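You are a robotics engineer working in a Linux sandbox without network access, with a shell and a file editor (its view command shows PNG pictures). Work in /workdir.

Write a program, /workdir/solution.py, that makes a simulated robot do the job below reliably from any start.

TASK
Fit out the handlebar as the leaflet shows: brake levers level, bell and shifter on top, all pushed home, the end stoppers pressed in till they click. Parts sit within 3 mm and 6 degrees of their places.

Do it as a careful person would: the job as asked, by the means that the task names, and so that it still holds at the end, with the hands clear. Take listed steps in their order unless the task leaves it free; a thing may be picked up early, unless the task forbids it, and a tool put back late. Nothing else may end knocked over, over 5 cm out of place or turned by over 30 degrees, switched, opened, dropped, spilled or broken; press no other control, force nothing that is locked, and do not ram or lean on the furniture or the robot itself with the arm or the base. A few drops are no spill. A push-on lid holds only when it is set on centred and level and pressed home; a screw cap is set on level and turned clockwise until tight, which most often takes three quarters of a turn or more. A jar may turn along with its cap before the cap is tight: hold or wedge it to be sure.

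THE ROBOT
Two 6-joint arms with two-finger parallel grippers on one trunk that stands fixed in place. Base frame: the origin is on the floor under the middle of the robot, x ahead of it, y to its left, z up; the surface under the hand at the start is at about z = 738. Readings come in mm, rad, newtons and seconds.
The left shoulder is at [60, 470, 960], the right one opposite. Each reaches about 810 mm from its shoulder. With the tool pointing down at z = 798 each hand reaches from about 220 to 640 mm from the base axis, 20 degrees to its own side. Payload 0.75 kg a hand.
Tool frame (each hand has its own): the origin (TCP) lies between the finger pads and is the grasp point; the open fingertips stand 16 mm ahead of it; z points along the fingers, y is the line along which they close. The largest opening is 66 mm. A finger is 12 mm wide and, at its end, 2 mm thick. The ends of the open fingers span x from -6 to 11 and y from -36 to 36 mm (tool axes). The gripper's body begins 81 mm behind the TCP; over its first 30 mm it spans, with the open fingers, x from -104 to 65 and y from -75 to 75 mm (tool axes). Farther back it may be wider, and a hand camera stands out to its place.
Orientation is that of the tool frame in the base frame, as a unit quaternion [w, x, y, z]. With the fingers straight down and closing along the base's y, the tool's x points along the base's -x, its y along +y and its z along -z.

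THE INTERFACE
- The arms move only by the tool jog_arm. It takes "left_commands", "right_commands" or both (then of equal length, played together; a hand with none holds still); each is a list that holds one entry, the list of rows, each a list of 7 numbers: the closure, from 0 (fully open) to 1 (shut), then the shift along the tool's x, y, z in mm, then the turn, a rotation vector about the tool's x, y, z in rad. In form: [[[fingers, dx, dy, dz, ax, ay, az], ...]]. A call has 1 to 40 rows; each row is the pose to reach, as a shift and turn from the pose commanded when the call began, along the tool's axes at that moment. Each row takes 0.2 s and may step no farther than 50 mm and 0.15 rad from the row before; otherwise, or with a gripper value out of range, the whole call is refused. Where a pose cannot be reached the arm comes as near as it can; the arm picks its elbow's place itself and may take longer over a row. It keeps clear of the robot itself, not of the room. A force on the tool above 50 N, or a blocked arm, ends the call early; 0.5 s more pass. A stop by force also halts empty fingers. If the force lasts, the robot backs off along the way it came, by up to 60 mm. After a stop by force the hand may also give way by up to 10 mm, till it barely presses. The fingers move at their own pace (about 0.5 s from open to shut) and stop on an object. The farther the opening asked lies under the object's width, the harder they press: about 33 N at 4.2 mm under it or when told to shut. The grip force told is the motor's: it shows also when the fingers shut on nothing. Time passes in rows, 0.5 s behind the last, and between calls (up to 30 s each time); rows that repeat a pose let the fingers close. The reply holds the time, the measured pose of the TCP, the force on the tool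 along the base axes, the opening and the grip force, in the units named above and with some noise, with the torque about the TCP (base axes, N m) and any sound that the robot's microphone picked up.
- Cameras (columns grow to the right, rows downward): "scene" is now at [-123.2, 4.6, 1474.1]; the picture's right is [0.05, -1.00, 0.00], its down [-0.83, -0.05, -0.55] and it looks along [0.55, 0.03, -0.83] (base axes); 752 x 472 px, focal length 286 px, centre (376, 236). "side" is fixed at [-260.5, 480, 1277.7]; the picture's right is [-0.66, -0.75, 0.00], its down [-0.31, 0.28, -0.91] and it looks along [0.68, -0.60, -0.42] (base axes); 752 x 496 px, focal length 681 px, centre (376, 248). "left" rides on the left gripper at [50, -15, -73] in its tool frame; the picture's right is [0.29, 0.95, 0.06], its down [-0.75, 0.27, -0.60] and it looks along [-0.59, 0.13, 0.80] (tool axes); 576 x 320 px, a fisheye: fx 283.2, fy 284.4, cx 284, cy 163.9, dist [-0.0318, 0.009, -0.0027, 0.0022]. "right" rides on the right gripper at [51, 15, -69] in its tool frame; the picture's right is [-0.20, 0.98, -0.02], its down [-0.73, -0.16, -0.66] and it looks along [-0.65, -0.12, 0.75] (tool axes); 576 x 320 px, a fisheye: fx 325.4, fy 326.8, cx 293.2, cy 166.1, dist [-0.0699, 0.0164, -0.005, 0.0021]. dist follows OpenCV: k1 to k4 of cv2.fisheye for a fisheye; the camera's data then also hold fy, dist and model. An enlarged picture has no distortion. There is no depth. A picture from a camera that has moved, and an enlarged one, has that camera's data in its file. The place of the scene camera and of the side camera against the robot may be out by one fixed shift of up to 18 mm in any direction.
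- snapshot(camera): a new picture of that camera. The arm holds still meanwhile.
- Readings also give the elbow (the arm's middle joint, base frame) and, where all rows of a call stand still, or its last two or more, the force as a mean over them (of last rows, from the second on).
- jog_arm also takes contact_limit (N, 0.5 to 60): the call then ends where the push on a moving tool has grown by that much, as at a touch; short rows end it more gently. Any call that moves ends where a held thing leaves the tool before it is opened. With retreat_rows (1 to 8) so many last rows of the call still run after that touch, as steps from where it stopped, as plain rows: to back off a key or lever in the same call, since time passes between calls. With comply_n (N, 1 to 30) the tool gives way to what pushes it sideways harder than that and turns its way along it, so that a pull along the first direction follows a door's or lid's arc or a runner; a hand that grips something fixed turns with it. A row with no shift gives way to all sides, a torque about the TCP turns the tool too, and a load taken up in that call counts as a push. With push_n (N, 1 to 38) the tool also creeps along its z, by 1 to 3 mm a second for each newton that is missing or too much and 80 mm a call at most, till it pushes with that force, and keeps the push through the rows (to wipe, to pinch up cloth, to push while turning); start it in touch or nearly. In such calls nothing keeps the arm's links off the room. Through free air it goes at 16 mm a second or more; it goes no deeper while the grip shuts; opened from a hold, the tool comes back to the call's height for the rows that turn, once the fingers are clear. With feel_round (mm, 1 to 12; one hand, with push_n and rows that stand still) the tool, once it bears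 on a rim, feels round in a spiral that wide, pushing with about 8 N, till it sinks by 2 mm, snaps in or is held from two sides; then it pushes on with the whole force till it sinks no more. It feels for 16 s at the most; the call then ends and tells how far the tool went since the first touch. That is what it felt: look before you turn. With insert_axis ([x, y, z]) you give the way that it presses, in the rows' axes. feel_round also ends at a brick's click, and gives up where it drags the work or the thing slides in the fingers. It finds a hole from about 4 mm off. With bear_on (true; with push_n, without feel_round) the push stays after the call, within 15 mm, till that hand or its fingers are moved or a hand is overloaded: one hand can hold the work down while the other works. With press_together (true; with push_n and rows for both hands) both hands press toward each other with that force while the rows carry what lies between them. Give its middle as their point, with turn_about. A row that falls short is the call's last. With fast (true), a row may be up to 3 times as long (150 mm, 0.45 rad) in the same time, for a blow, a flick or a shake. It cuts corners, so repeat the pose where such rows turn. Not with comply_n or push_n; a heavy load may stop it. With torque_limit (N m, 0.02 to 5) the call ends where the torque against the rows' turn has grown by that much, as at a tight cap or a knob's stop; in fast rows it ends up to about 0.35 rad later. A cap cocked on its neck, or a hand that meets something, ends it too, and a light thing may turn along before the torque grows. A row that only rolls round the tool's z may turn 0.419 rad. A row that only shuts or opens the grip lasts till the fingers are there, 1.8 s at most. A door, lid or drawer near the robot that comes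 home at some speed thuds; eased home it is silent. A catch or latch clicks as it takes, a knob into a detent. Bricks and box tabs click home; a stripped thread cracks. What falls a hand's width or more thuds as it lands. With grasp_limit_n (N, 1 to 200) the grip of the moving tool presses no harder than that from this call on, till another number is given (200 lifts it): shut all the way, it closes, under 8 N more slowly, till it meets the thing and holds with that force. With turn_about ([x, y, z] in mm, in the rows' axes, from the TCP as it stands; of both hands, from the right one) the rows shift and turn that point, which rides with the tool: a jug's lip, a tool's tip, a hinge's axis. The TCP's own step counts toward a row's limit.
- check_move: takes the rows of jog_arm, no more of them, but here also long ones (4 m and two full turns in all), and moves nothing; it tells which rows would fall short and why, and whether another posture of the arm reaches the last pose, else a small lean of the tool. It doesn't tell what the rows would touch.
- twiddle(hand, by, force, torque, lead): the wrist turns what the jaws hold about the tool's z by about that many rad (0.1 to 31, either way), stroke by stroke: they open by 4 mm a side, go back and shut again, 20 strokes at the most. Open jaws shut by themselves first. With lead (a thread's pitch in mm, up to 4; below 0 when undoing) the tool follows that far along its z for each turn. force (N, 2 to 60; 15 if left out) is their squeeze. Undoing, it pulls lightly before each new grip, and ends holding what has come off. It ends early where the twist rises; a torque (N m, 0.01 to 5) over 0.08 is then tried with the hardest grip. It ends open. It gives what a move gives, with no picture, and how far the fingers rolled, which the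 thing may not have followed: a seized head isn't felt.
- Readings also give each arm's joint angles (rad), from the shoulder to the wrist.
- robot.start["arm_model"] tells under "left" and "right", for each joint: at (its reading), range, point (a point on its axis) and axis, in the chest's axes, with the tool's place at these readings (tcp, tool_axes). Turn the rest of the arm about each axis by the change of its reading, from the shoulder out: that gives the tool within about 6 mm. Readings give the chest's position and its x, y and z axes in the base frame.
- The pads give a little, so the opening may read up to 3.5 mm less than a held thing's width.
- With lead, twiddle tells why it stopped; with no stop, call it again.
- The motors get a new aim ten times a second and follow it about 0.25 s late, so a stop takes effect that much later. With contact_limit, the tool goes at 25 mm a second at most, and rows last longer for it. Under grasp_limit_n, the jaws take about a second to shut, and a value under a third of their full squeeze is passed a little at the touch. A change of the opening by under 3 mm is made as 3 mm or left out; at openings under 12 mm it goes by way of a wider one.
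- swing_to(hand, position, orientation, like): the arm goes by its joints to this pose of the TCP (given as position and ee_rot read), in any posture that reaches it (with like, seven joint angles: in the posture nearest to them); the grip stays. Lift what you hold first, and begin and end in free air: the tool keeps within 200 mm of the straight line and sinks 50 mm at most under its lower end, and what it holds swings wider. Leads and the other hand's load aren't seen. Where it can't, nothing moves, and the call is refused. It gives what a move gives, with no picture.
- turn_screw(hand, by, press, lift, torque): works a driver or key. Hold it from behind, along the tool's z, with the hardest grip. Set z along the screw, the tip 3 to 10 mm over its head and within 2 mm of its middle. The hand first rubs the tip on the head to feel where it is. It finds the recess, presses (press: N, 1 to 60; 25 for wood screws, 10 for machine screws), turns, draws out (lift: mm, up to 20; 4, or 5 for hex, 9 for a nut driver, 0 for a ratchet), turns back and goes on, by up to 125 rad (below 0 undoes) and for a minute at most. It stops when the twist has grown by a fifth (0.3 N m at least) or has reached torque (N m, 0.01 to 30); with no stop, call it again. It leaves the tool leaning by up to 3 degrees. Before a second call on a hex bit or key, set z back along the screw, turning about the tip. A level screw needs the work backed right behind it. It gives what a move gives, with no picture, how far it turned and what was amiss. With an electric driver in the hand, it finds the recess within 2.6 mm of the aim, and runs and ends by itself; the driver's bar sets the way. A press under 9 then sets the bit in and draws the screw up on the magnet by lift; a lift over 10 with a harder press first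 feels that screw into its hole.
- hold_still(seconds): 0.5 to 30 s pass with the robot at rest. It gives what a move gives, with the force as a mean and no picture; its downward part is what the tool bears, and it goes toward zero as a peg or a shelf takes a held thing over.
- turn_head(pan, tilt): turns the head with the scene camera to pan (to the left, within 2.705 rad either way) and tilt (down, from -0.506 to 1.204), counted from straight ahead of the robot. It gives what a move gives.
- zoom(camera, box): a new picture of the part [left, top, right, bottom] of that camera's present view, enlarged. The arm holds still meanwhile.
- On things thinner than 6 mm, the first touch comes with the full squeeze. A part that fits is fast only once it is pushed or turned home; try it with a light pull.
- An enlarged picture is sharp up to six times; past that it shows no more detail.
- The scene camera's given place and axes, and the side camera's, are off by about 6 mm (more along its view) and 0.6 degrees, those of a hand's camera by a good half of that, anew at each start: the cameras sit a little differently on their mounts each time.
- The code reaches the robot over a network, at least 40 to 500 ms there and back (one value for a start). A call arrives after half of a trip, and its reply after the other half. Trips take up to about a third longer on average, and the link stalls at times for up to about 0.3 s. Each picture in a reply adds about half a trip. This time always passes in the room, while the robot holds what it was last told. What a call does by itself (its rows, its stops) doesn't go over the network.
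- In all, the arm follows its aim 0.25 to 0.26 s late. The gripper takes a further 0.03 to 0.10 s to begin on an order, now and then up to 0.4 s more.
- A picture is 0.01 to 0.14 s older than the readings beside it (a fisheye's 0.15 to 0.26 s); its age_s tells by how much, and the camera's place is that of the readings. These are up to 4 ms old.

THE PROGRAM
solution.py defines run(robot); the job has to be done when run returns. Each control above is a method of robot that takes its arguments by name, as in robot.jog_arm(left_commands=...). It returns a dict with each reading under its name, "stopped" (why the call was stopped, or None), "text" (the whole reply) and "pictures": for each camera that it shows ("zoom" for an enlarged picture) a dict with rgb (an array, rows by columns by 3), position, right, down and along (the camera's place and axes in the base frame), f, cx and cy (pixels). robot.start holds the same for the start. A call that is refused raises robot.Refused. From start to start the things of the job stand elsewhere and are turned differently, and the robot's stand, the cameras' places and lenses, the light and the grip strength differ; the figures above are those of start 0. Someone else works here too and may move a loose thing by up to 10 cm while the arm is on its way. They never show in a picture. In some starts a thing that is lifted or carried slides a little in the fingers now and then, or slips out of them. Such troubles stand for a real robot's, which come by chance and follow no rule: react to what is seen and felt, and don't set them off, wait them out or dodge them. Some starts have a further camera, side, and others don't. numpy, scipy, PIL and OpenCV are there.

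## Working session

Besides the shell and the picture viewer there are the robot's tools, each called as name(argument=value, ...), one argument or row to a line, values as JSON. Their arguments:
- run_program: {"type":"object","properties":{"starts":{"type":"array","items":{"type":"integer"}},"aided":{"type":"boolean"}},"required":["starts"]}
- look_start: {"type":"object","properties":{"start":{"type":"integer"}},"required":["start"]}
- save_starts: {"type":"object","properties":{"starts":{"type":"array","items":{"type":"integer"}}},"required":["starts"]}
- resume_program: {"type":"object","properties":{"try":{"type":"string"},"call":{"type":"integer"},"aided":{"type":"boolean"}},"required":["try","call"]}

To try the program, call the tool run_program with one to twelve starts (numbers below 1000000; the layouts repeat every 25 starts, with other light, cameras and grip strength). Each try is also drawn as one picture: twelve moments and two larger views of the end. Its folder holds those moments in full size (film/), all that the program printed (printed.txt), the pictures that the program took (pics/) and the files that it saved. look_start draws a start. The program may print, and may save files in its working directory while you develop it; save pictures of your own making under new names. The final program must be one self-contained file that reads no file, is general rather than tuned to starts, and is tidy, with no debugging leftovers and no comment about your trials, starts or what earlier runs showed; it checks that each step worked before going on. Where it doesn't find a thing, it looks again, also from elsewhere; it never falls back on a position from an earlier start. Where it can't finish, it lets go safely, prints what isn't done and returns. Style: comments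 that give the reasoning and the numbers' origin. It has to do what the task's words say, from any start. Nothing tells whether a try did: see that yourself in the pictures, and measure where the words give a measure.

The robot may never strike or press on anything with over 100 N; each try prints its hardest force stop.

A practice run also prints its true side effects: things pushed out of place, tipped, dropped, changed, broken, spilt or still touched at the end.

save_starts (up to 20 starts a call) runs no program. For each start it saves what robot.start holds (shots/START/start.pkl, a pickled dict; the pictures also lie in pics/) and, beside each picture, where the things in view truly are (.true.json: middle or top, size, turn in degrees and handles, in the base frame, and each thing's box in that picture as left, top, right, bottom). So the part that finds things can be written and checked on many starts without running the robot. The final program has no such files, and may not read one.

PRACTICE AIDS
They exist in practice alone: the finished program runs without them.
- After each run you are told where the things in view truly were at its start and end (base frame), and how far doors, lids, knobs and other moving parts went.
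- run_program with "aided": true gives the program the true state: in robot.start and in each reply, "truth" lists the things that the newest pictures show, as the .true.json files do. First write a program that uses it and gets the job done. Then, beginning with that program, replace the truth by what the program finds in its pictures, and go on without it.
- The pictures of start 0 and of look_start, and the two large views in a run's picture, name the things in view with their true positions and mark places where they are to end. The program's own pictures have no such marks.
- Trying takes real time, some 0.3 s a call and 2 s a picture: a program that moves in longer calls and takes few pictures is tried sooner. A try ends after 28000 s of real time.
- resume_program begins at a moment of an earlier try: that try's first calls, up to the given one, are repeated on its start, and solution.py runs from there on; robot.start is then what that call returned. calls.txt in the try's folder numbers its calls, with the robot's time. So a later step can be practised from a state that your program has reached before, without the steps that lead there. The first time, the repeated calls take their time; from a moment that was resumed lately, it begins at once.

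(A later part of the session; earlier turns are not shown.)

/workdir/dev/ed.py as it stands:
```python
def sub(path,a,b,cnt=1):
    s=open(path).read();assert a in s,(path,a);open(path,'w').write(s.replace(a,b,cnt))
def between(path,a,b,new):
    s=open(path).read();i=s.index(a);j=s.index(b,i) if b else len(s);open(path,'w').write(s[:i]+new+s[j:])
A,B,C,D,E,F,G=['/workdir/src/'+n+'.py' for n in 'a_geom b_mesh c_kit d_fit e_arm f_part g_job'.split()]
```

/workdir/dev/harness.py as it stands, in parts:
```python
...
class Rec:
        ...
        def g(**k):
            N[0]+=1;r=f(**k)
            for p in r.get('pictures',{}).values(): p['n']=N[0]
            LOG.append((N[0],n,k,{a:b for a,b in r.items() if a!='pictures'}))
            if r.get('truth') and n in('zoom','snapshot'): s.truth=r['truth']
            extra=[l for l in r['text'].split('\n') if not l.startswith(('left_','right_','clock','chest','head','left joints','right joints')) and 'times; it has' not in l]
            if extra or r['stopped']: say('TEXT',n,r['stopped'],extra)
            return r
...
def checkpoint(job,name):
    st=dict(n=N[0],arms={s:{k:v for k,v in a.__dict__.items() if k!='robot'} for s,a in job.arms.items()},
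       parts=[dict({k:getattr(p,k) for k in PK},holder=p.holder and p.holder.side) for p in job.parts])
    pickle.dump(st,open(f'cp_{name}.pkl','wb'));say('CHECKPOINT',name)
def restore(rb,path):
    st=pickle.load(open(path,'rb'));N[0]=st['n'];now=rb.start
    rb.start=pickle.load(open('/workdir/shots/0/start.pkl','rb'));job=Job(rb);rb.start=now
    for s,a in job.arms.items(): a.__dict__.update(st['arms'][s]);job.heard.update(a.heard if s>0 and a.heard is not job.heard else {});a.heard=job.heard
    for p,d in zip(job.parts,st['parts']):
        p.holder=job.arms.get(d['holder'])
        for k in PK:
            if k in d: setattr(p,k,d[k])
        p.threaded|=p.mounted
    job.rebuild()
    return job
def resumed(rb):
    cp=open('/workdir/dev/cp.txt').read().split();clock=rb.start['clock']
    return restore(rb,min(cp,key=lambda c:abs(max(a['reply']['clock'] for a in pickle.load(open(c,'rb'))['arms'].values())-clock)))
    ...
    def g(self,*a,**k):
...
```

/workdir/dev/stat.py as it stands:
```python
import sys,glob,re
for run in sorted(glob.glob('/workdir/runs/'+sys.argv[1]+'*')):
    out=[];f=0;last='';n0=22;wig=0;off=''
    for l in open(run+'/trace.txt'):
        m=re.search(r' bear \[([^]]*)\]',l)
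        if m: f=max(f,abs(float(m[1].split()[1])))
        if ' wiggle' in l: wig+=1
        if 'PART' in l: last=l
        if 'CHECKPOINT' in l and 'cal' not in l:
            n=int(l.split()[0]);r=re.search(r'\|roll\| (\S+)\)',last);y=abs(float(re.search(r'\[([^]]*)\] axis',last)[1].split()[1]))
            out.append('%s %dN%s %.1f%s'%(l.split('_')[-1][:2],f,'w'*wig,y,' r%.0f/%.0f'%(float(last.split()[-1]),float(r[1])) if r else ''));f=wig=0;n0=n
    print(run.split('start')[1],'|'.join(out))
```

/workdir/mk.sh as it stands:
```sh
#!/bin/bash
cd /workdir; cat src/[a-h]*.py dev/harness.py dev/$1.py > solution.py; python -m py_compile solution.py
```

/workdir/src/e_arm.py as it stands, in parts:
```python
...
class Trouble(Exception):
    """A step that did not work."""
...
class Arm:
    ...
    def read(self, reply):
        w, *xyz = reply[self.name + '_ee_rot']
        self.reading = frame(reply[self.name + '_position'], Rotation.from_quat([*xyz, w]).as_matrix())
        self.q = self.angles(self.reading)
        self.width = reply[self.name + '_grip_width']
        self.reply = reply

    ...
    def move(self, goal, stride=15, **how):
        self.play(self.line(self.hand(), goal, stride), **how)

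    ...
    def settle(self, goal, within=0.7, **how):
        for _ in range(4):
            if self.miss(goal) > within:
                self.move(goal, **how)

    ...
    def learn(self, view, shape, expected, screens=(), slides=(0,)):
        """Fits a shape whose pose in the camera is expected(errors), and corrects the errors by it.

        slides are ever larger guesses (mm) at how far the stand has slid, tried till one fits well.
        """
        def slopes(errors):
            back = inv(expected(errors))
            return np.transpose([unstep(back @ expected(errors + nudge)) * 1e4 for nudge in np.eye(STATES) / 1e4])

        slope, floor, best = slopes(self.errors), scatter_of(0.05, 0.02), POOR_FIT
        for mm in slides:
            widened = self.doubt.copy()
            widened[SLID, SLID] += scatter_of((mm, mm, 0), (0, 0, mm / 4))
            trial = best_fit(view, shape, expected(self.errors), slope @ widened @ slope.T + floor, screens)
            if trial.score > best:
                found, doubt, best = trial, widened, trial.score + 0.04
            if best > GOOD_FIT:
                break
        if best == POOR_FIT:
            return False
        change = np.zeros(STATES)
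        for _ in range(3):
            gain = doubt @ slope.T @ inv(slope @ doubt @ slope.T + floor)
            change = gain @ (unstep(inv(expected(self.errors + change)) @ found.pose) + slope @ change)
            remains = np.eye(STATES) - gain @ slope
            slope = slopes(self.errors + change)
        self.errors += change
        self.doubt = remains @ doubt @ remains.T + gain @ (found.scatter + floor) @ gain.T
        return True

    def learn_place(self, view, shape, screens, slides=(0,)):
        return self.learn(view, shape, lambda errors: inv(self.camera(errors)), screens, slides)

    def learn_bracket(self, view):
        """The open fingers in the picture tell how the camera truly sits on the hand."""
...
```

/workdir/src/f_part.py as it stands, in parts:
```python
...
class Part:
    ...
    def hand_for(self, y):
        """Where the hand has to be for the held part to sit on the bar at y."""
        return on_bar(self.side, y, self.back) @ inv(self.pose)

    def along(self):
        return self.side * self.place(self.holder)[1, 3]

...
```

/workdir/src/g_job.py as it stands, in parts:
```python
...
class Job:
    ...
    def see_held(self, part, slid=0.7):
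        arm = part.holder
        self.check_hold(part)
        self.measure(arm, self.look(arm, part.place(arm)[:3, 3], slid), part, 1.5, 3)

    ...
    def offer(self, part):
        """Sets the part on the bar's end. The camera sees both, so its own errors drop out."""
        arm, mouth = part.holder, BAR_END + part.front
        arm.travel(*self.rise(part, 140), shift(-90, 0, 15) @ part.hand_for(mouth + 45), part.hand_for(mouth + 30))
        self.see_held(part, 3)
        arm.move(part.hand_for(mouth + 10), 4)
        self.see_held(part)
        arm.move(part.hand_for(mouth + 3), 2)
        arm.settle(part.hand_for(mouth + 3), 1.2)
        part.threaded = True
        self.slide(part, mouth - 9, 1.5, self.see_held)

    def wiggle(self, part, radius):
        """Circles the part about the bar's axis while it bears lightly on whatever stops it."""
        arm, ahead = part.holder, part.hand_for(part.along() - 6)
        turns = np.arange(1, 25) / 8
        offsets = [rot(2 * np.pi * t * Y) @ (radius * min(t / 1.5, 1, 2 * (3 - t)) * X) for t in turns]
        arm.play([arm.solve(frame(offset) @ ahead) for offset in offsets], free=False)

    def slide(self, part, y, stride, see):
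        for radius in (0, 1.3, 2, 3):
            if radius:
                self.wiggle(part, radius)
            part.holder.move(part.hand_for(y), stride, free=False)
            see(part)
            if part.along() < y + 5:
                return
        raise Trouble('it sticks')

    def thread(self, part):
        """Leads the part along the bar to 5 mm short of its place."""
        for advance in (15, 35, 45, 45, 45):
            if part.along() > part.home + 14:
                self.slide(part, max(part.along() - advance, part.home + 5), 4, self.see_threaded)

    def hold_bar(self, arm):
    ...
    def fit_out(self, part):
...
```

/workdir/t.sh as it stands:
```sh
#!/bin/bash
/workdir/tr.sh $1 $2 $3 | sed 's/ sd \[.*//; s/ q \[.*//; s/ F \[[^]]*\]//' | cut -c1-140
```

run_program(
  starts=[25,26,27,28,29,32,43,45,46,47,48,49],
)

```text
start 25: the program ran to its end; ended at 900 s after 485 calls; force stops 0; side effects: none; picture: runs/031_start25/film.png
truly, at the start (base frame, mm): grip collar middle [338.0, 81.0, 775.0], turned -2.0 degrees; handlebar grip middle [341.0, 184.0, 775.0], turned 178.0 degrees; grip collar middle [331.0, -154.0, 775.0], turned -2.0 degrees; handlebar grip middle [329.0, -256.0, 775.0], turned 178.0 degrees; brake lever middle [449.0, 158.0, 780.0], turned 3.0 degrees; bicycle bell middle [406.0, 30.0, 782.0], turned -2.0 degrees; bar end stopper middle [336.0, 8.0, 775.0], turned -2.0 degrees; brake lever middle [438.0, -237.0, 780.0], turned -6.0 degrees; thumb shifter middle [382.0, -126.0, 777.0], turned -14.0 degrees; bar end stopper middle [333.0, -81.0, 775.0], turned -1.0 degrees; handlebar stand middle [525.0, -41.0, 824.0], turned -92.0 degrees; handlebar board middle [452.0, -39.0, 754.0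], turned -92.0 degrees
truly, at the end (base frame, mm): grip collar middle [552.0, 78.0, 872.0], turned -2.0 degrees; handlebar grip middle [554.0, 136.0, 872.0], turned 177.0 degrees; grip collar middle [541.0, -165.0, 872.0], turned -3.0 degrees; handlebar grip middle [539.0, -223.0, 872.0], turned 178.0 degrees; brake lever middle [580.0, 83.0, 872.0], turned -3.0 degrees; bicycle bell middle [547.0, 66.0, 883.0], turned -3.0 degrees; bar end stopper middle [557.0, 185.0, 872.0], turned -3.0 degrees; brake lever middle [569.0, -173.0, 872.0], turned -3.0 degrees; thumb shifter middle [531.0, -152.0, 879.0], turned -3.0 degrees; bar end stopper middle [536.0, -272.0, 872.0], turned -3.0 degrees; yellow cycling jersey middle [537.0, -546.0, 773.0], its own corners (two of the hem, then the upper outer ends) [[560.0, -606.0, 740.0], [514.0, -555.0, 739.0], [551.0, -440.0, 740.0], [577.0, -522.0, 739.0]], the middle of its top edge [559.0, -530.0, 815.0], 17% lying open
The handlebar is fitted out.

start 26: the program crashed; ended at 257 s after 136 calls; force stops 0; side effects: none; picture: runs/031_start26/film.png
truly, at the start (base frame, mm): grip collar middle [292.0, 135.0, 784.0], turned 6.0 degrees; handlebar grip middle [282.0, 236.0, 784.0], turned -174.0 degrees; grip collar middle [315.0, -96.0, 784.0], turned 6.0 degrees; handlebar grip middle [325.0, -197.0, 784.0], turned -174.0 degrees; brake lever middle [391.0, 225.0, 789.0], turned 10.0 degrees; bicycle bell middle [367.0, 116.0, 791.0], turned 1.0 degrees; bar end stopper middle [299.0, 63.0, 784.0], turned 6.0 degrees; brake lever middle [430.0, -165.0, 789.0], turned 1.0 degrees; thumb shifter middle [370.0, -20.0, 786.0], turned 11.0 degrees; bar end stopper middle [308.0, -24.0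, 784.0], turned 6.0 degrees; handlebar stand middle [491.0, 38.0, 833.0], turned -84.0 degrees; handlebar board middle [419.0, 31.0, 763.0], turned -84.0 degrees
truly, at the end (base frame, mm): grip collar middle [292.0, 135.0, 784.0], turned 6.0 degrees; handlebar grip middle [282.0, 237.0, 784.0], turned -174.0 degrees; grip collar middle [315.0, -96.0, 784.0], turned 6.0 degrees; handlebar grip middle [325.0, -197.0, 784.0], turned -174.0 degrees; brake lever middle [525.0, 169.0, 881.0], turned 6.0 degrees; bicycle bell middle [367.0, 116.0, 791.0], turned 1.0 degrees; bar end stopper middle [299.0, 63.0, 784.0], turned 6.0 degrees; brake lever middle [374.0, -226.0, 771.0], turned -16.0 degrees; thumb shifter middle [370.0, -19.0, 786.0], turned 11.0 degrees; bar end stopper middle [308.0, -24.0, 784.0], turned 6.0 degrees; yellow cycling jersey middle [567.0, -460.0, 783.0], its own corners (two of the hem, then the upper outer ends) [[598.0, -518.0, 749.0], [546.0, -472.0, 749.0], [568.0, -354.0, 749.0], [604.0, -432.0, 749.0]], the middle of its top edge [587.0, -443.0, 825.0], 17% lying open; rusty bearing middle [633.0, 258.0, 771.0], turned 96.0 degrees
right lever, attempt 1: this grasp does not push it home
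Traceback (most recent call last):
  File "solution.py", line 1567, in run
    try: main(rb)
         ~~~~^^^^
  File "solution.py", line 1569, in main
    def main(rb): real_run(rb)
                  ~~~~~~~~^^^^
  File "solution.py", line 1455, in run
    job.fit_out(part)
    ~~~~~~~~~~~^^^^^^
  File "solution.py", line 1540, in g
    try: r=f(self,*a,**k)
           ~^^^^^^^^^^^^^
  File "solution.py", line 1442, in fit_out
    self.find(part)
    ~~~~~~~~~^^^^^^
  File "solution.py", line 1540, in g
    try: r=f(self,*a,**k)
           ~^^^^^^^^^^^^^
  File "solution.py", line 1060, in find
    if found.score > POOR_FIT and self.inspect(part, np.array([x, y, 15]), poses):
                                  ~~~~~~~~~~~~^^^^^^^^^^^^^^^^^^^^^^^^^^^^^^^^^^^
  File "solution.py", line 1540, in g
    try: r=f(self,*a,**k)
           ~^^^^^^^^^^^^^
  File "solution.py", line 1021, in inspect
    way = self.way_out(arm, hand, Grasp(None, 0, 0), obstacles, 1)
                                  ~~~~~^^^^^^^^^^^^
  File "solution.py", line 802, in __init__
    self.off_axis = length(pose[[0, 2], 3]) > BAR_RADIUS
                           ~~~~^^^^^^^^^^^
TypeError: 'NoneType' object is not subscriptable

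start 27: the program ran to its end; ended at 919 s after 414 calls; force stops 0; side effects: none; picture: runs/031_start27/film.png
truly, at the start (base frame, mm): grip collar middle [262.0, 211.0, 780.0], turned 14.0 degrees; handlebar grip middle [238.0, 306.0, 780.0], turned -166.0 degrees; grip collar middle [318.0, -7.0, 780.0], turned 14.0 degrees; handlebar grip middle [342.0, -102.0, 780.0], turned -166.0 degrees; brake lever middle [344.0, 305.0, 782.0], turned 16.0 degrees; bicycle bell middle [338.0, 182.0, 786.0], turned 14.0 degrees; bar end stopper middle [280.0, 143.0, 780.0], turned 14.0 degrees; brake lever middle [438.0, -55.0, 784.0], turned 10.0 degrees; thumb shifter middle [364.0, 53.0, 781.0], turned 14.0 degrees; bar end stopper middle [301.0, 61.0, 780.0], turned 14.0 degrees; handlebar stand middle [467.0, 147.0, 827.0], turned -76.0 degrees; handlebar board middle [399.0, 130.0, 759.0], turned -76.0 degrees
truly, at the end (base frame, mm): grip collar middle [456.0, 265.0, 872.0], turned 15.0 degrees; handlebar grip middle [441.0, 318.0, 872.0], turned -165.0 degrees; grip collar middle [515.0, 39.0, 872.0], turned 15.0 degrees; handlebar grip middle [529.0, -14.0, 872.0], turned -165.0 degrees; brake lever middle [480.0, 277.0, 872.0], turned 15.0 degrees; bicycle bell middle [455.0, 252.0, 883.0], turned 15.0 degrees; bar end stopper middle [430.0, 364.0, 873.0], turned 15.0 degrees; brake lever middle [542.0, 40.0, 873.0], turned 15.0 degrees; thumb shifter middle [501.0, 48.0, 879.0], turned 15.0 degrees; bar end stopper middle [541.0, -60.0, 873.0], turned 15.0 degrees; rusty bearing middle [576.0, 386.0, 768.0], turned 104.0 degrees; yellow cycling jersey middle [619.0, -334.0, 779.0], its own corners (two of the hem, then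 the upper outer ends) [[657.0, -386.0, 746.0], [599.0, -349.0, 746.0], [603.0, -229.0, 746.0], [651.0, -301.0, 745.0]], the middle of its top edge [636.0, -313.0, 821.0], 17% lying open; handlebar stand middle [467.0, 147.0, 827.0], turned -75.0 degrees; scrap tray middle [607.0, 492.0, 758.0], turned -82.0 degrees; folded yellow jersey middle [595.0, -602.0, 775.0], turned -75.0 degrees; handlebar board middle [399.0, 130.0, 759.0], turned -76.0 degrees
right collar, attempt 1: it is not home
The handlebar is fitted out.

start 28: the program ran to its end; ended at 890 s after 469 calls; force stops 0; side effects: none; picture: runs/031_start28/film.png
truly, at the start (base frame, mm): grip collar middle [349.0, 177.0, 779.0], turned 177.0 degrees; handlebar grip middle [354.0, 280.0, 779.0], turned 177.0 degrees; grip collar middle [338.0, -59.0, 779.0], turned -3.0 degrees; handlebar grip middle [333.0, -162.0, 779.0], turned 177.0 degrees; brake lever middle [456.0, 242.0, 781.0], turned 1.0 degrees; bicycle bell middle [416.0, 125.0, 785.0], turned -3.0 degrees; bar end stopper middle [346.0, 104.0, 779.0], turned -3.0 degrees; brake lever middle [443.0, -145.0, 783.0], turned -7.0 degrees; thumb shifter middle [397.0, -39.0, 780.0], turned -4.0 degrees; bar end stopper middle [341.0, 14.0, 779.0], turned -3.0 degrees; handlebar stand middle [535.0, 50.0, 828.0], turned -93.0 degrees; handlebar board middle [462.0, 53.0, 757.0], turned -93.0 degrees
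truly, at the end (base frame, mm): grip collar middle [562.0, 172.0, 876.0], turned 177.0 degrees; handlebar grip middle [565.0, 230.0, 876.0], turned 177.0 degrees; grip collar middle [551.0, -73.0, 876.0], turned -3.0 degrees; handlebar grip middle [548.0, -132.0, 876.0], turned 177.0 degrees; brake lever middle [591.0, 176.0, 876.0], turned -3.0 degrees; bicycle bell middle [558.0, 159.0, 888.0], turned -3.0 degrees; bar end stopper middle [568.0, 279.0, 876.0], turned -3.0 degrees; brake lever middle [578.0, -81.0, 876.0], turned -3.0 degrees; thumb shifter middle [540.0, -60.0, 883.0], turned -3.0 degrees; bar end stopper middle [546.0, -181.0, 876.0], turned -3.0 degrees; yellow cycling jersey middle [536.0, -455.0, 777.0], its own corners (two of the hem, then the upper outer ends) [[557.0, -516.0, 743.0], [513.0, -463.0, 743.0], [552.0, -349.0, 743.0], [576.0, -432.0, 743.0]], the middle of its top edge [558.0, -440.0, 818.0], 17% lying open; folded yellow jersey middle [434.0, -704.0, 773.0], turned -92.0 degrees; folded yellow jersey middle [443.0, -700.0, 752.0], turned -94.0 degrees
The handlebar is fitted out.

start 29: the program ran to its end; ended at 988 s after 437 calls; force stops 0; side effects: none; picture: runs/031_start29/film.png
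truly, at the start (base frame, mm): grip collar middle [292.0, 236.0, 772.0], turned 5.0 degrees; handlebar grip middle [284.0, 335.0, 772.0], turned -175.0 degrees; grip collar middle [311.0, 8.0, 772.0], turned 5.0 degrees; handlebar grip middle [319.0, -91.0, 772.0], turned -175.0 degrees; brake lever middle [391.0, 322.0, 777.0], turned 9.0 degrees; bicycle bell middle [361.0, 219.0, 779.0], turned 17.0 degrees; bar end stopper middle [298.0, 165.0, 772.0], turned 5.0 degrees; brake lever middle [424.0, -61.0, 777.0], turned 2.0 degrees; thumb shifter middle [363.0, 37.0, 774.0], turned 3.0 degrees; bar end stopper middle [305.0, 79.0, 772.0], turned 5.0 degrees; folded yellow jersey middle [488.0, -623.0, 767.0], turned -84.0 degrees; yellow cycling jersey middle [556.0, -362.0, 771.0], its own corners (two of the hem, then the upper outer ends) [[585.0, -420.0, 738.0], [534.0, -374.0, 738.0], [558.0, -256.0, 738.0], [593.0, -335.0, 737.0]], the middle of its top edge [576.0, -345.0, 813.0], 17% lying open; folded yellow jersey middle [496.0, -618.0, 747.0], turned -87.0 degrees; handlebar stand middle [487.0, 137.0, 820.0], turned -85.0 degrees; handlebar board middle [415.0, 131.0, 752.0], turned -85.0 degrees; rusty bearing middle [633.0, 355.0, 760.0], turned 95.0 degrees
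truly, at the end (base frame, mm): grip collar middle [494.0, 258.0, 866.0], turned 6.0 degrees; handlebar grip middle [488.0, 313.0, 866.0], turned -174.0 degrees; grip collar middle [518.0, 22.0, 866.0], turned 6.0 degrees; handlebar grip middle [524.0, -34.0, 866.0], turned -174.0 degrees; brake lever middle [520.0, 266.0, 867.0], turned 6.0 degrees; bicycle bell middle [491.0, 245.0, 878.0], turned 6.0 degrees; bar end stopper middle [483.0, 361.0, 867.0], turned 6.0 degrees; brake lever middle [545.0, 18.0, 867.0], turned 6.0 degrees; thumb shifter middle [506.0, 33.0, 873.0], turned 6.0 degrees; bar end stopper middle [528.0, -82.0, 867.0], turned 6.0 degrees; yellow cycling jersey middle [556.0, -362.0, 771.0], its own corners (two of the hem, then the upper outer ends) [[585.0, -420.0, 738.0], [534.0, -374.0, 738.0], [558.0, -256.0, 738.0], [593.0, -335.0, 737.0]], the middle of its top edge [576.0, -345.0, 813.0], 17% lying open; folded yellow jersey middle [488.0, -623.0, 767.0], turned -84.0 degrees; folded yellow jersey middle [496.0, -618.0, 747.0], turned -87.0 degrees; handlebar stand middle [487.0, 138.0, 820.0], turned -84.0 degrees; rusty bearing middle [633.0, 355.0, 760.0], turned 95.0 degrees; handlebar board middle [417.0, 132.0, 752.0], turned -85.0 degrees
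The handlebar is fitted out.

start 32: the program crashed; ended at 812 s after 394 calls; force stops 0; side effects: none; picture: runs/031_start32/film.png
truly, at the start (base frame, mm): grip collar middle [293.0, 24.0, 776.0], turned 0.0 degrees; handlebar grip middle [293.0, 125.0, 776.0], turned -180.0 degrees; grip collar middle [293.0, -208.0, 776.0], turned 0.0 degrees; handlebar grip middle [294.0, -310.0, 776.0], turned -180.0 degrees; brake lever middle [412.0, 98.0, 779.0], turned 6.0 degrees; bicycle bell middle [362.0, -25.0, 782.0], turned 0.0 degrees; bar end stopper middle [293.0, -48.0, 776.0], turned 0.0 degrees; brake lever middle [401.0, -287.0, 780.0], turned -4.0 degrees; thumb shifter middle [355.0, -160.0, 778.0], turned 0.0 degrees; bar end stopper middle [293.0, -136.0, 776.0], turned 0.0 degrees; handlebar stand middle [482.0, -92.0, 824.0], turned -90.0 degrees; handlebar board middle [409.0, -92.0, 755.0], turned -90.0 degrees; rusty bearing middle [644.0, 113.0, 763.0], turned 90.0 degrees; handlebar leaflet middle [748.0, -172.0, 875.0], turned -93.0 degrees
truly, at the end (base frame, mm): grip collar middle [503.0, 27.0, 871.0], turned 0.0 degrees; handlebar grip middle [503.0, 85.0, 871.0], turned 180.0 degrees; grip collar middle [503.0, -214.0, 871.0], turned 0.0 degrees; handlebar grip middle [503.0, -271.0, 871.0], turned 180.0 degrees; brake lever middle [530.0, 33.0, 872.0], turned 0.0 degrees; bicycle bell middle [499.0, 15.0, 883.0], turned 0.0 degrees; bar end stopper middle [295.0, -47.0, 776.0], turned -1.0 degrees; brake lever middle [530.0, -220.0, 872.0], turned 0.0 degrees; thumb shifter middle [492.0, -201.0, 878.0], turned 0.0 degrees; bar end stopper middle [295.0, -137.0, 776.0], turned 0.0 degrees; yellow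 cycling jersey middle [508.0, -596.0, 774.0], its own corners (two of the hem, then the upper outer ends) [[533.0, -656.0, 741.0], [486.0, -606.0, 741.0], [519.0, -490.0, 741.0], [548.0, -572.0, 740.0]], the middle of its top edge [530.0, -580.0, 816.0], 17% lying open; handlebar stand middle [484.0, -93.0, 824.0], turned -90.0 degrees
left stopper, attempt 1: it sticks
Traceback (most recent call last):
  File "solution.py", line 1567, in run
    try: main(rb)
         ~~~~^^^^
  File "solution.py", line 1569, in main
    def main(rb): real_run(rb)
                  ~~~~~~~~^^^^
  File "solution.py", line 1455, in run
    job.fit_out(part)
    ~~~~~~~~~~~^^^^^^
  File "solution.py", line 1540, in g
    try: r=f(self,*a,**k)
           ~^^^^^^^^^^^^^
  File "solution.py", line 1442, in fit_out
    self.find(part)
    ~~~~~~~~~^^^^^^
  File "solution.py", line 1540, in g
    try: r=f(self,*a,**k)
           ~^^^^^^^^^^^^^
  File "solution.py", line 1060, in find
    if found.score > POOR_FIT and self.inspect(part, np.array([x, y, 15]), poses):
                                  ~~~~~~~~~~~~^^^^^^^^^^^^^^^^^^^^^^^^^^^^^^^^^^^
  File "solution.py", line 1540, in g
    try: r=f(self,*a,**k)
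           ~^^^^^^^^^^^^^
  File "solution.py", line 1021, in inspect
    way = self.way_out(arm, hand, Grasp(None, 0, 0), obstacles, 1)
                                  ~~~~~^^^^^^^^^^^^
  File "solution.py", line 802, in __init__
    self.off_axis = length(pose[[0, 2], 3]) > BAR_RADIUS
                           ~~~~^^^^^^^^^^^
TypeError: 'NoneType' object is not subscriptable

start 43: the program ran to its end; ended at 951 s after 481 calls; force stops 0; side effects: none; picture: runs/031_start43/film.png
truly, at the start (base frame, mm): grip collar middle [336.0, 216.0, 778.0], turned 12.0 degrees; handlebar grip middle [315.0, 314.0, 778.0], turned -168.0 degrees; grip collar middle [385.0, -6.0, 778.0], turned 12.0 degrees; handlebar grip middle [406.0, -104.0, 778.0], turned -168.0 degrees; brake lever middle [423.0, 315.0, 783.0], turned 17.0 degrees; bicycle bell middle [412.0, 184.0, 785.0], turned 12.0 degrees; bar end stopper middle [352.0, 147.0, 778.0], turned 12.0 degrees; brake lever middle [505.0, -60.0, 783.0], turned 8.0 degrees; thumb shifter middle [448.0, 34.0, 780.0], turned -1.0 degrees; bar end stopper middle [370.0, 63.0, 778.0], turned 12.0 degrees; handlebar board middle [472.0, 129.0, 757.0], turned -78.0 degrees; handlebar stand middle [542.0, 144.0, 826.0], turned -78.0 degrees
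truly, at the end (base frame, mm): grip collar middle [539.0, 265.0, 872.0], turned 13.0 degrees; handlebar grip middle [526.0, 320.0, 872.0], turned -167.0 degrees; grip collar middle [594.0, 35.0, 872.0], turned 13.0 degrees; handlebar grip middle [607.0, -19.0, 872.0], turned -166.0 degrees; brake lever middle [563.0, 277.0, 872.0], turned 13.0 degrees; bicycle bell middle [538.0, 253.0, 883.0], turned 13.0 degrees; bar end stopper middle [514.0, 366.0, 872.0], turned 13.0 degrees; brake lever middle [621.0, 36.0, 872.0], turned 13.0 degrees; thumb shifter middle [580.0, 45.0, 879.0], turned 13.0 degrees; bar end stopper middle [618.0, -66.0, 872.0], turned 13.0 degrees; handlebar stand middle [548.0, 146.0, 826.0], turned -77.0 degrees; rusty bearing middle [658.0, 379.0, 766.0], turned 102.0 degrees; yellow cycling jersey middle [675.0, -342.0, 777.0], its own corners (two of the hem, then the upper outer ends) [[712.0, -395.0, 744.0], [656.0, -356.0, 744.0], [664.0, -236.0, 744.0], [709.0, -310.0, 743.0]], the middle of its top edge [693.0, -322.0, 819.0], 17% lying open; handlebar board middle [474.0, 129.0, 757.0], turned -78.0 degrees
The handlebar is fitted out.

start 45: the program ran to its end; ended at 864 s after 464 calls; force stops 0; side effects: none; picture: runs/031_start45/film.png
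truly, at the start (base frame, mm): grip collar middle [303.0, 96.0, 770.0], turned 1.0 degrees; handlebar grip middle [301.0, 200.0, 770.0], turned -179.0 degrees; grip collar middle [308.0, -141.0, 770.0], turned 1.0 degrees; handlebar grip middle [310.0, -245.0, 770.0], turned -179.0 degrees; brake lever middle [412.0, 179.0, 774.0], turned 5.0 degrees; bicycle bell middle [374.0, 48.0, 776.0], turned 1.0 degrees; bar end stopper middle [305.0, 22.0, 770.0], turned 1.0 degrees; brake lever middle [420.0, -220.0, 774.0], turned -3.0 degrees; thumb shifter middle [370.0, -90.0, 772.0], turned 1.0 degrees; bar end stopper middle [306.0, -67.0, 770.0], turned 1.0 degrees; handlebar stand middle [498.0, -19.0, 820.0], turned -89.0 degrees; handlebar board middle [424.0, -20.0, 748.0], turned -89.0 degrees; rusty bearing middle [655.0, 190.0, 756.0], turned 91.0 degrees; scrap tray middle [645.0, 292.0, 746.0], turned -86.0 degrees
truly, at the end (base frame, mm): grip collar middle [517.0, 105.0, 867.0], turned 1.0 degrees; handlebar grip middle [516.0, 163.0, 868.0], turned -179.0 degrees; grip collar middle [522.0, -141.0, 867.0], turned 1.0 degrees; handlebar grip middle [524.0, -200.0, 868.0], turned -179.0 degrees; brake lever middle [545.0, 112.0, 868.0], turned 1.0 degrees; bicycle bell middle [514.0, 92.0, 879.0], turned 1.0 degrees; bar end stopper middle [515.0, 213.0, 868.0], turned 1.0 degrees; brake lever middle [551.0, -147.0, 868.0], turned 1.0 degrees; thumb shifter middle [511.0, -129.0, 874.0], turned 1.0 degrees; bar end stopper middle [525.0, -250.0, 868.0], turned 1.0 degrees; yellow cycling jersey middle [533.0, -522.0, 767.0], its own corners (two of the hem, then the upper outer ends) [[559.0, -581.0, 734.0], [511.0, -532.0, 734.0], [542.0, -416.0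, 734.0], [572.0, -497.0, 733.0]], the middle of its top edge [554.0, -506.0, 809.0], 17% lying open
The handlebar is fitted out.

start 46: the program crashed; ended at 299 s after 138 calls; force stops 0; side effects: none; picture: runs/031_start46/film.png
truly, at the start (base frame, mm): grip collar middle [344.0, 127.0, 784.0], turned -7.0 degrees; handlebar grip middle [355.0, 225.0, 784.0], turned 173.0 degrees; grip collar middle [318.0, -97.0, 784.0], turned -7.0 degrees; handlebar grip middle [307.0, -195.0, 784.0], turned 173.0 degrees; brake lever middle [457.0, 191.0, 788.0], turned -2.0 degrees; bicycle bell middle [405.0, 72.0, 790.0], turned -7.0 degrees; bar end stopper middle [336.0, 57.0, 784.0], turned -7.0 degrees; brake lever middle [414.0, -186.0, 788.0], turned -11.0 degrees; thumb shifter middle [392.0, -78.0, 786.0], turned -18.0 degrees; bar end stopper middle [326.0, -28.0, 784.0], turned -7.0 degrees; handlebar stand middle [513.0, -6.0, 831.0], turned -97.0 degrees; handlebar board middle [443.0, 2.0, 763.0], turned -97.0 degrees
truly, at the end (base frame, mm): grip collar middle [344.0, 127.0, 784.0], turned -7.0 degrees; handlebar grip middle [356.0, 225.0, 784.0], turned 173.0 degrees; grip collar middle [318.0, -97.0, 784.0], turned -7.0 degrees; handlebar grip middle [307.0, -195.0, 784.0], turned 173.0 degrees; brake lever middle [573.0, 111.0, 877.0], turned -7.0 degrees; bicycle bell middle [405.0, 72.0, 790.0], turned -7.0 degrees; bar end stopper middle [336.0, 57.0, 784.0], turned -7.0 degrees; brake lever middle [356.0, -237.0, 771.0], turned -11.0 degrees; thumb shifter middle [392.0, -78.0, 786.0], turned -18.0 degrees; bar end stopper middle [327.0, -28.0, 784.0], turned -7.0 degrees; yellow cycling jersey middle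 [484.0, -510.0, 783.0], its own corners (two of the hem, then the upper outer ends) [[501.0, -572.0, 750.0], [460.0, -517.0, 750.0], [507.0, -406.0, 750.0], [525.0, -490.0, 749.0]], the middle of its top edge [507.0, -497.0, 825.0], 17% lying open; folded yellow jersey middle [366.0, -752.0, 780.0], turned -95.0 degrees
right lever, attempt 1: this grasp does not push it home
Traceback (most recent call last):
  File "solution.py", line 1567, in run
    try: main(rb)
         ~~~~^^^^
  File "solution.py", line 1569, in main
    def main(rb): real_run(rb)
                  ~~~~~~~~^^^^
  File "solution.py", line 1455, in run
    job.fit_out(part)
    ~~~~~~~~~~~^^^^^^
  File "solution.py", line 1540, in g
    try: r=f(self,*a,**k)
           ~^^^^^^^^^^^^^
  File "solution.py", line 1442, in fit_out
    self.find(part)
    ~~~~~~~~~^^^^^^
  File "solution.py", line 1540, in g
    try: r=f(self,*a,**k)
           ~^^^^^^^^^^^^^
  File "solution.py", line 1060, in find
    if found.score > POOR_FIT and self.inspect(part, np.array([x, y, 15]), poses):
                                  ~~~~~~~~~~~~^^^^^^^^^^^^^^^^^^^^^^^^^^^^^^^^^^^
  File "solution.py", line 1540, in g
    try: r=f(self,*a,**k)
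           ~^^^^^^^^^^^^^
  File "solution.py", line 1021, in inspect
    way = self.way_out(arm, hand, Grasp(None, 0, 0), obstacles, 1)
                                  ~~~~~^^^^^^^^^^^^
  File "solution.py", line 802, in __init__
    self.off_axis = length(pose[[0, 2], 3]) > BAR_RADIUS
                           ~~~~^^^^^^^^^^^
TypeError: 'NoneType' object is not subscriptable

start 47: the program ran to its end; ended at 826 s after 438 calls; force stops 0; side effects: none; picture: runs/031_start47/film.png
truly, at the start (base frame, mm): grip collar middle [332.0, 163.0, 767.0], turned -1.0 degrees; handlebar grip middle [334.0, 262.0, 767.0], turned 179.0 degrees; grip collar middle [329.0, -64.0, 767.0], turned -1.0 degrees; handlebar grip middle [327.0, -163.0, 767.0], turned 179.0 degrees; brake lever middle [439.0, 239.0, 772.0], turned 3.0 degrees; bicycle bell middle [398.0, 115.0, 774.0], turned -1.0 degrees; bar end stopper middle [331.0, 92.0, 767.0], turned 0.0 degrees; brake lever middle [433.0, -143.0, 772.0], turned -5.0 degrees; thumb shifter middle [390.0, -18.0, 769.0], turned -1.0 degrees; bar end stopper middle [330.0, 7.0, 767.0], turned -1.0 degrees; handlebar stand middle [515.0, 47.0, 815.0], turned -91.0 degrees; handlebar board middle [444.0, 48.0, 747.0], turned -91.0 degrees
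truly, at the end (base frame, mm): grip collar middle [537.0, 164.0, 861.0], turned -1.0 degrees; handlebar grip middle [538.0, 219.0, 861.0], turned 179.0 degrees; grip collar middle [533.0, -72.0, 861.0], turned -1.0 degrees; handlebar grip middle [532.0, -128.0, 861.0], turned 179.0 degrees; brake lever middle [564.0, 169.0, 861.0], turned -1.0 degrees; bicycle bell middle [533.0, 151.0, 872.0], turned -1.0 degrees; bar end stopper middle [539.0, 267.0, 861.0], turned -1.0 degrees; brake lever middle [559.0, -78.0, 861.0], turned -1.0 degrees; thumb shifter middle [522.0, -59.0, 867.0], turned -1.0 degrees; bar end stopper middle [531.0, -175.0, 861.0], turned -1.0 degrees; yellow cycling jersey middle [535.0, -457.0, 767.0], its own corners (two of the hem, then the upper outer ends) [[559.0, -518.0, 733.0], [513.0, -467.0, 733.0], [548.0, -352.0, 733.0], [575.0, -434.0, 733.0]], the middle of its top edge [557.0, -442.0, 808.0], 17% lying open; folded yellow jersey middle [442.0, -710.0, 763.0], turned -90.0 degrees; folded yellow jersey middle [451.0, -706.0, 742.0], turned -92.0 degrees
The handlebar is fitted out.

start 48: the program crashed; ended at 672 s after 330 calls; force stops 0; side effects: bar grip right was dropped, not set down; picture: runs/031_start48/film.png
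truly, at the start (base frame, mm): grip collar middle [292.0, 227.0, 769.0], turned 9.0 degrees; handlebar grip middle [277.0, 329.0, 769.0], turned -171.0 degrees; grip collar middle [327.0, -5.0, 769.0], turned 9.0 degrees; handlebar grip middle [342.0, -107.0, 769.0], turned -171.0 degrees; brake lever middle [388.0, 323.0, 773.0], turned 13.0 degrees; bicycle bell middle [368.0, 189.0, 775.0], turned 9.0 degrees; bar end stopper middle [303.0, 155.0, 769.0], turned 9.0 degrees; brake lever middle [447.0, -68.0, 773.0], turned 5.0 degrees; thumb shifter middle [381.0, 53.0, 770.0], turned 9.0 degrees; bar end stopper middle [316.0, 67.0, 769.0], turned 9.0 degrees; handlebar stand middle [499.0, 140.0, 818.0], turned -81.0 degrees; handlebar board middle [426.0, 129.0, 747.0], turned -81.0 degrees
truly, at the end (base frame, mm): grip collar middle [499.0, 263.0, 865.0], turned 9.0 degrees; handlebar grip middle [490.0, 320.0, 866.0], turned -171.0 degrees; grip collar middle [537.0, 22.0, 866.0], turned 9.0 degrees; handlebar grip middle [343.0, -106.0, 769.0], turned -171.0 degrees; brake lever middle [525.0, 273.0, 866.0], turned 9.0 degrees; bicycle bell middle [496.0, 250.0, 877.0], turned 9.0 degrees; bar end stopper middle [303.0, 155.0, 769.0], turned 9.0 degrees; brake lever middle [565.0, 20.0, 866.0], turned 9.0 degrees; thumb shifter middle [524.0, 33.0, 873.0], turned 9.0 degrees; bar end stopper middle [317.0, 67.0, 769.0], turned 9.0 degrees; yellow cycling jersey middle [598.0, -355.0, 767.0], its own corners (two of the hem, then the upper outer ends) [[632.0, -410.0, 733.0], [578.0, -368.0, 733.0], [593.0, -249.0, 733.0], [634.0, -325.0, 733.0]], the middle of its top edge [617.0, -336.0, 809.0], 17% lying open; folded yellow jersey middle [548.0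, -619.0, 763.0], turned -80.0 degrees; handlebar stand middle [498.0, 139.0, 818.0], turned -81.0 degrees; rusty bearing middle [628.0, 366.0, 755.0], turned 99.0 degrees; scrap tray middle [612.0, 470.0, 745.0], turned -90.0 degrees; folded yellow jersey middle [556.0, -614.0, 742.0], turned -83.0 degrees
right grip, attempt 1: stopped in row 7 (right hand): the held thing left the tool; the commanded pose is now the measured one
Traceback (most recent call last):
  File "solution.py", line 1567, in run
    try: main(rb)
         ~~~~^^^^
  File "solution.py", line 1569, in main
    def main(rb): real_run(rb)
                  ~~~~~~~~^^^^
  File "solution.py", line 1455, in run
    job.fit_out(part)
    ~~~~~~~~~~~^^^^^^
  File "solution.py", line 1540, in g
    try: r=f(self,*a,**k)
           ~^^^^^^^^^^^^^
  File "solution.py", line 1442, in fit_out
    self.find(part)
    ~~~~~~~~~^^^^^^
  File "solution.py", line 1540, in g
    try: r=f(self,*a,**k)
           ~^^^^^^^^^^^^^
  File "solution.py", line 1060, in find
    if found.score > POOR_FIT and self.inspect(part, np.array([x, y, 15]), poses):
                                  ~~~~~~~~~~~~^^^^^^^^^^^^^^^^^^^^^^^^^^^^^^^^^^^
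  File "solution.py", line 1540, in g
    try: r=f(self,*a,**k)
           ~^^^^^^^^^^^^^
  File "solution.py", line 1021, in inspect
    way = self.way_out(arm, hand, Grasp(None, 0, 0), obstacles, 1)
                                  ~~~~~^^^^^^^^^^^^
  File "solution.py", line 802, in __init__
    self.off_axis = length(pose[[0, 2], 3]) > BAR_RADIUS
                           ~~~~^^^^^^^^^^^
TypeError: 'NoneType' object is not subscriptable

start 49: the program ran to its end; ended at 1003 s after 482 calls; force stops 0; side effects: none; picture: runs/031_start49/film.png
truly, at the start (base frame, mm): grip collar middle [342.0, 49.0, 783.0], turned -178.0 degrees; handlebar grip middle [343.0, 148.0, 783.0], turned 179.0 degrees; grip collar middle [337.0, -177.0, 783.0], turned -1.0 degrees; handlebar grip middle [335.0, -276.0, 783.0], turned 179.0 degrees; brake lever middle [448.0, 124.0, 788.0], turned 3.0 degrees; bicycle bell middle [407.0, 1.0, 790.0], turned -1.0 degrees; bar end stopper middle [340.0, -21.0, 783.0], turned -1.0 degrees; brake lever middle [441.0, -256.0, 788.0], turned -5.0 degrees; thumb shifter middle [398.0, -131.0, 785.0], turned -1.0 degrees; bar end stopper middle [339.0, -107.0, 783.0], turned -1.0 degrees; handlebar board middle [452.0, -66.0, 763.0], turned -91.0 degrees; handlebar stand middle [523.0, -67.0, 831.0], turned -91.0 degrees
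truly, at the end (base frame, mm): grip collar middle [547.0, 48.0, 876.0], turned 179.0 degrees; handlebar grip middle [548.0, 104.0, 876.0], turned 179.0 degrees; grip collar middle [541.0, -186.0, 876.0], turned -1.0 degrees; handlebar grip middle [539.0, -242.0, 876.0], turned 179.0 degrees; brake lever middle [573.0, 53.0, 877.0], turned -1.0 degrees; bicycle bell middle [542.0, 36.0, 888.0], turned -1.0 degrees; bar end stopper middle [549.0, 151.0, 877.0], turned -1.0 degrees; brake lever middle [567.0, -193.0, 877.0], turned -1.0 degrees; thumb shifter middle [530.0, -174.0, 883.0], turned -1.0 degrees; bar end stopper middle [538.0, -290.0, 877.0], turned -1.0 degrees; yellow cycling jersey middle [542.0, -572.0, 783.0], its own corners (two of the hem, then the upper outer ends) [[565.0, -632.0, 749.0], [519.0, -581.0, 749.0], [554.0, -466.0, 749.0], [581.0, -548.0, 749.0]], the middle of its top edge [563.0, -556.0, 824.0], 17% lying open
The handlebar is fitted out.
```

```bash
cd /workdir && sed -i 's/Grasp(None, 0, 0)/Grasp(hand, 0, 0)/' src/g_job.py && python dev/stat.py 031 | cut -c1-210; ls runs/031_*/cp_clear* ; ls /workdir/runs/031_start{26,32,46,48}/cp_clear* > dev/cp.txt
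cat > dev/t6.py <<'E'
def main(rb):
    job=resumed(rb);job.calibrated=True
    for p in [p for p in job.parts if not p.mounted][:int(open('/workdir/dev/n.txt').read())]:
        job.fit_out(p);print(p.name,p.mounted,N[0])
        if not p.mounted: break
E
echo 1 > dev/n.txt
python - <<'E'
exec(open('dev/ed.py').read())
H='/workdir/dev/harness.py'
sub(H,"holder=p.holder and p.holder.side)","holder=p.holder and p.holder.side,costs=[g.cost for g in p.grasps])")
sub(H,"        p.threaded|=p.mounted\n","        p.threaded|=p.mounted\n        for g,c in zip(p.grasps,d.get('costs',[3,3,3,3] if p.kind=='lever' and p.lost else [])): g.cost=c\n")
E
./mk.sh t6; ./t.sh 031_start32 362 382 | grep -v "fit \|CHECK\| r bear" | cut -c1-140
```

```text
25 le 11Nww 94.2|le 14N 94.1|be 14N 111.6|sh 14Nww 111.7|co 6N 125.0|co 6N 125.5|gr 5N 183.6|gr 5N 183.7|st 20Nww 238.1|st 17N 238.5
26 le 14N 94.2|13 17N 276.8
27 le 8N 94.2|le 8N 94.7|be 5N 111.6|sh 5N 111.6|co 5Nww 125.5|25 5N 126.9|co 5N 126.9|gr 5N 183.9|gr 5N 184.0|st 11N 237.9|st 17Nww 238.3
28 le 11N 94.0|le 5Nww 94.7|be 14N 111.4|sh 14Nww 111.5|co 5Nww 125.2|co 5N 125.3|gr 5N 184.1|gr 6N 183.7|st 20Nww 238.2|st 8N 238.3
29 le 8N 94.4|le 11N 94.2|be 14N 111.5|sh 11Nww 111.5|co 6N 125.3|co 5N 126.5|gr 5Nww 184.2|gr 5N 183.7|st 20N 238.2|st 20N 238.4
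32 le 11N 94.3|le 14N 94.5|be 14N 111.5|sh 14Nww 111.4|co 5Nww 125.4|co 5Nww 126.1|gr 5N 183.8|gr 6N 183.7|39 0Nwwwwww 286.2
43 le 14N 94.2|le 14N 96.0|be 14N 111.2|sh 14N 111.7|co 5N 125.9|co 5N 126.2|gr 5N 184.2|gr 5Nww 183.5|st 20N 238.2|st 20Nww 238.3
45 le 14Nww 93.9|le 14N 94.8|be 11N 111.3|sh 11N 112.1|co 5N 125.2|co 5Nww 125.6|gr 5N 184.2|gr 5N 183.9|st 20N 238.3|st 17N 238.6
46 le 14N 94.0|13 14N 274.7
47 le 14N 94.3|le 11N 94.7|be 5N 111.4|sh 14N 111.5|co 5Nww 125.1|co 6N 124.7|gr 5N 183.8|gr 5N 183.7|st 17N 238.1|st 20N 238.4
48 le 11N 93.9|le 11N 93.6|be 11N 111.0|sh 11N 111.2|co 5N 125.0|co 6N 125.3|gr 5N 183.9|32 0N 222.5
49 le 14N 94.2|le 14N 94.2|be 11Nww 111.4|sh 17N 111.6|co 5Nww 125.0|co 5Nww 125.4|gr 6N 183.7|gr 6N 184.2|st 17Nww 238.0|st 20Nww 238.9
runs/031_start26/cp_clear132.pkl
runs/031_start27/cp_clear253.pkl
runs/031_start32/cp_clear390.pkl
runs/031_start46/cp_clear134.pkl
runs/031_start48/cp_clear326.pkl
362 l travel at [95.7 292.4 119.6] err [0.6 1.7 -1] [0.5 -0.3 0.1] P [-2 2 6] w 28.5
363 PART left stopper [-0.2 288.7 -0.6] axis [0.1 0.2] roll -0.3
364 l move at [95.5 270.4 118.5] err [0.3 0 -1.8] [0.2 -0.2 0.2] P [-3 2 4] w 28.5
365 PART left stopper [0.1 267.1 -1.6] axis [-0.1 0.1] roll -0.1
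366 l move at [95.2 262.6 119.4] err [-0 -0.6 -0.8] [0.2 -0.1 0.2] P [-2 1 4] w 28.5
367 l move at [97.4 261.2 118.5] err [2.1 10 -1.8] [0.9 0.2 -0.2] P [3 -8 -2] w 28.5
368 PART left stopper [1.8 257.9 -1.6] axis [-0.2 1.1] roll 0.2
368 >> wiggle left stopper
369 l wiggle at [97.8 261.7 118] err [2.5 5.9 -2.3] [0.2 0.2 0.2] P [2 -5 -6] w 28.5
370 l move at [98 261.5 118.3] err [2.7 10.3 -2] [0.9 0.1 0.5] P [-0 -6 5] w 28.5
371 PART left stopper [2.6 258.3 -2] axis [-0.4 1] roll 0.0
371 >> wiggle left stopper
372 l wiggle at [97.9 262.4 120.3] err [2.7 6.2 -0.1] [0.4 0.1 0.2] P [4 -7 -7] w 28.5
373 l move at [100.1 262.3 119.8] err [4.8 11 -0.6] [0.6 -0.1 0.5] P [2 -8 -3] w 28.5
374 PART left stopper [4.4 259 -0.3] axis [-0.7 0.2] roll -0.1
374 >> wiggle left stopper
375 l wiggle at [96.3 260.6 120.7] err [0.9 3.9 0.6] [0.1 0.1 -0.2] P [4 -5 -7] w 28.5
376 l move at [96.9 259.8 120.7] err [1.6 8.7 0.5] [0.8 0.2 -0.3] P [6 -10 -5] w 28.5
377 PART left stopper [0.5 256.3 0.7] axis [0.6 0.4] roll 0.2
377 TROUBLE mount it sticks
377 >> clear left stopper
378 l move at [97.1 290.1 121.1] err [1.2 -0.2 0.2] [-0.2 -0.1 -0] P [0 0 -1] w 28.5
379 PART left stopper [1.8 286.2 0.7] axis [0.2 -0.2] roll 0.1
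379 >> set_down left stopper
379 >> plan_place left left stopper
380 l travel at [-121.7 55.6 52] err [0.6 -0.9 0.5] [-0.2 0.3 -0.4] P [3 -9 -17] w 28.5
381 l move at [-122.6 57.3 34.6] err [-0.2 0.7 0.6] [0.1 -0 0.2] P [1 -4 -6] w 28.5
382 l move at [-122.1 57.7 21.9] err [0.3 1 -0.1] [0.2 -0.1 0] P [1 -3 -0] w 28.5
```

```bash
cd /workdir && python - <<'E'
exec(open('dev/ed.py').read())
between(G,"        arm.move(part.hand_for(mouth + 10), 4)","    def wiggle(",'''        for _ in range(3):
            arm.move(part.hand_for(mouth + 10), 4)
            self.see_held(part)
            arm.move(part.hand_for(mouth + 3), 2)
            arm.settle(part.hand_for(mouth + 3), 1.2)
            part.threaded = True
            if self.slide(part, mouth - 9, 1.5, self.see_held):
                return
            arm.move(part.hand_for(mouth + 22), 4, free=False)
            part.threaded = False
        raise Trouble('it does not go onto the bar')

''')
sub(G,"""            if part.along() < y + 5:
                return
        raise Trouble('it sticks')
""","""            if part.along() < y + 5:
                return True
        return False
""")
sub(G,"""            if part.along() > part.home + 14:
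                self.slide(part, max(part.along() - advance, part.home + 5), 4, self.see_threaded)
""","""            goal = max(part.along() - advance, part.home + 5)
            if part.along() > part.home + 14 and not self.slide(part, goal, 4, self.see_threaded):
                raise Trouble('it sticks')
""")
E
./mk.sh t6
```

```text
(no output)
```

resume_program(
  try="031_start26",
  call=132,
)

```text
start 26: the program ran to its end; ended at 876 s after 282 calls; force stops 1, the hardest at 50 N; side effects: none; picture: runs/032_start26/film.png
truly, at the start (base frame, mm): grip collar middle [292.0, 135.0, 784.0], turned 6.0 degrees; handlebar grip middle [282.0, 236.0, 784.0], turned -174.0 degrees; grip collar middle [315.0, -96.0, 784.0], turned 6.0 degrees; handlebar grip middle [325.0, -197.0, 784.0], turned -174.0 degrees; brake lever middle [391.0, 225.0, 789.0], turned 10.0 degrees; bicycle bell middle [367.0, 116.0, 791.0], turned 1.0 degrees; bar end stopper middle [299.0, 63.0, 784.0], turned 6.0 degrees; brake lever middle [430.0, -165.0, 789.0], turned 1.0 degrees; thumb shifter middle [370.0, -20.0, 786.0], turned 11.0 degrees; bar end stopper middle [308.0, -24.0, 784.0], turned 6.0 degrees; handlebar stand middle [491.0, 38.0, 833.0], turned -84.0 degrees; handlebar board middle [419.0, 31.0, 763.0], turned -84.0 degrees
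truly, at the end (base frame, mm): grip collar middle [292.0, 136.0, 784.0], turned 6.0 degrees; handlebar grip middle [282.0, 237.0, 784.0], turned -174.0 degrees; grip collar middle [316.0, -95.0, 784.0], turned 6.0 degrees; handlebar grip middle [326.0, -196.0, 784.0], turned -174.0 degrees; brake lever middle [508.0, 163.0, 881.0], turned 9.0 degrees; bicycle bell middle [368.0, 117.0, 791.0], turned 1.0 degrees; bar end stopper middle [300.0, 64.0, 784.0], turned 6.0 degrees; brake lever middle [546.0, -88.0, 882.0], turned 9.0 degrees; thumb shifter middle [371.0, -19.0, 786.0], turned 11.0 degrees; bar end stopper middle [308.0, -23.0, 784.0], turned 6.0 degrees; handlebar stand middle [481.0, 30.0, 833.0], turned -81.0 degrees; handlebar board middle [420.0, 32.0, 763.0], turned -84.0 degrees; yellow cycling jersey middle [567.0, -460.0, 783.0], its own corners (two of the hem, then the upper outer ends) [[598.0, -518.0, 749.0], [546.0, -472.0, 749.0], [568.0, -354.0, 749.0], [604.0, -432.0, 749.0]], the middle of its top edge [587.0, -443.0, 825.0], 17% lying open; rusty bearing middle [633.0, 258.0, 771.0], turned 96.0 degrees; handlebar leaflet middle [730.0, -11.0, 882.0], turned -73.0 degrees; scrap tray middle [679.0, 372.0, 760.0], turned -89.0 degrees
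right lever, attempt 1: stopped in row 4 (right hand): the force on the tool passed its limit at 50 N (the readings are from after the stop); the commanded pose is now the measured one
right lever, attempt 2: the handlebar is not to be seen
right lever, attempt 3: this grasp does not push it home
right lever True 414
```

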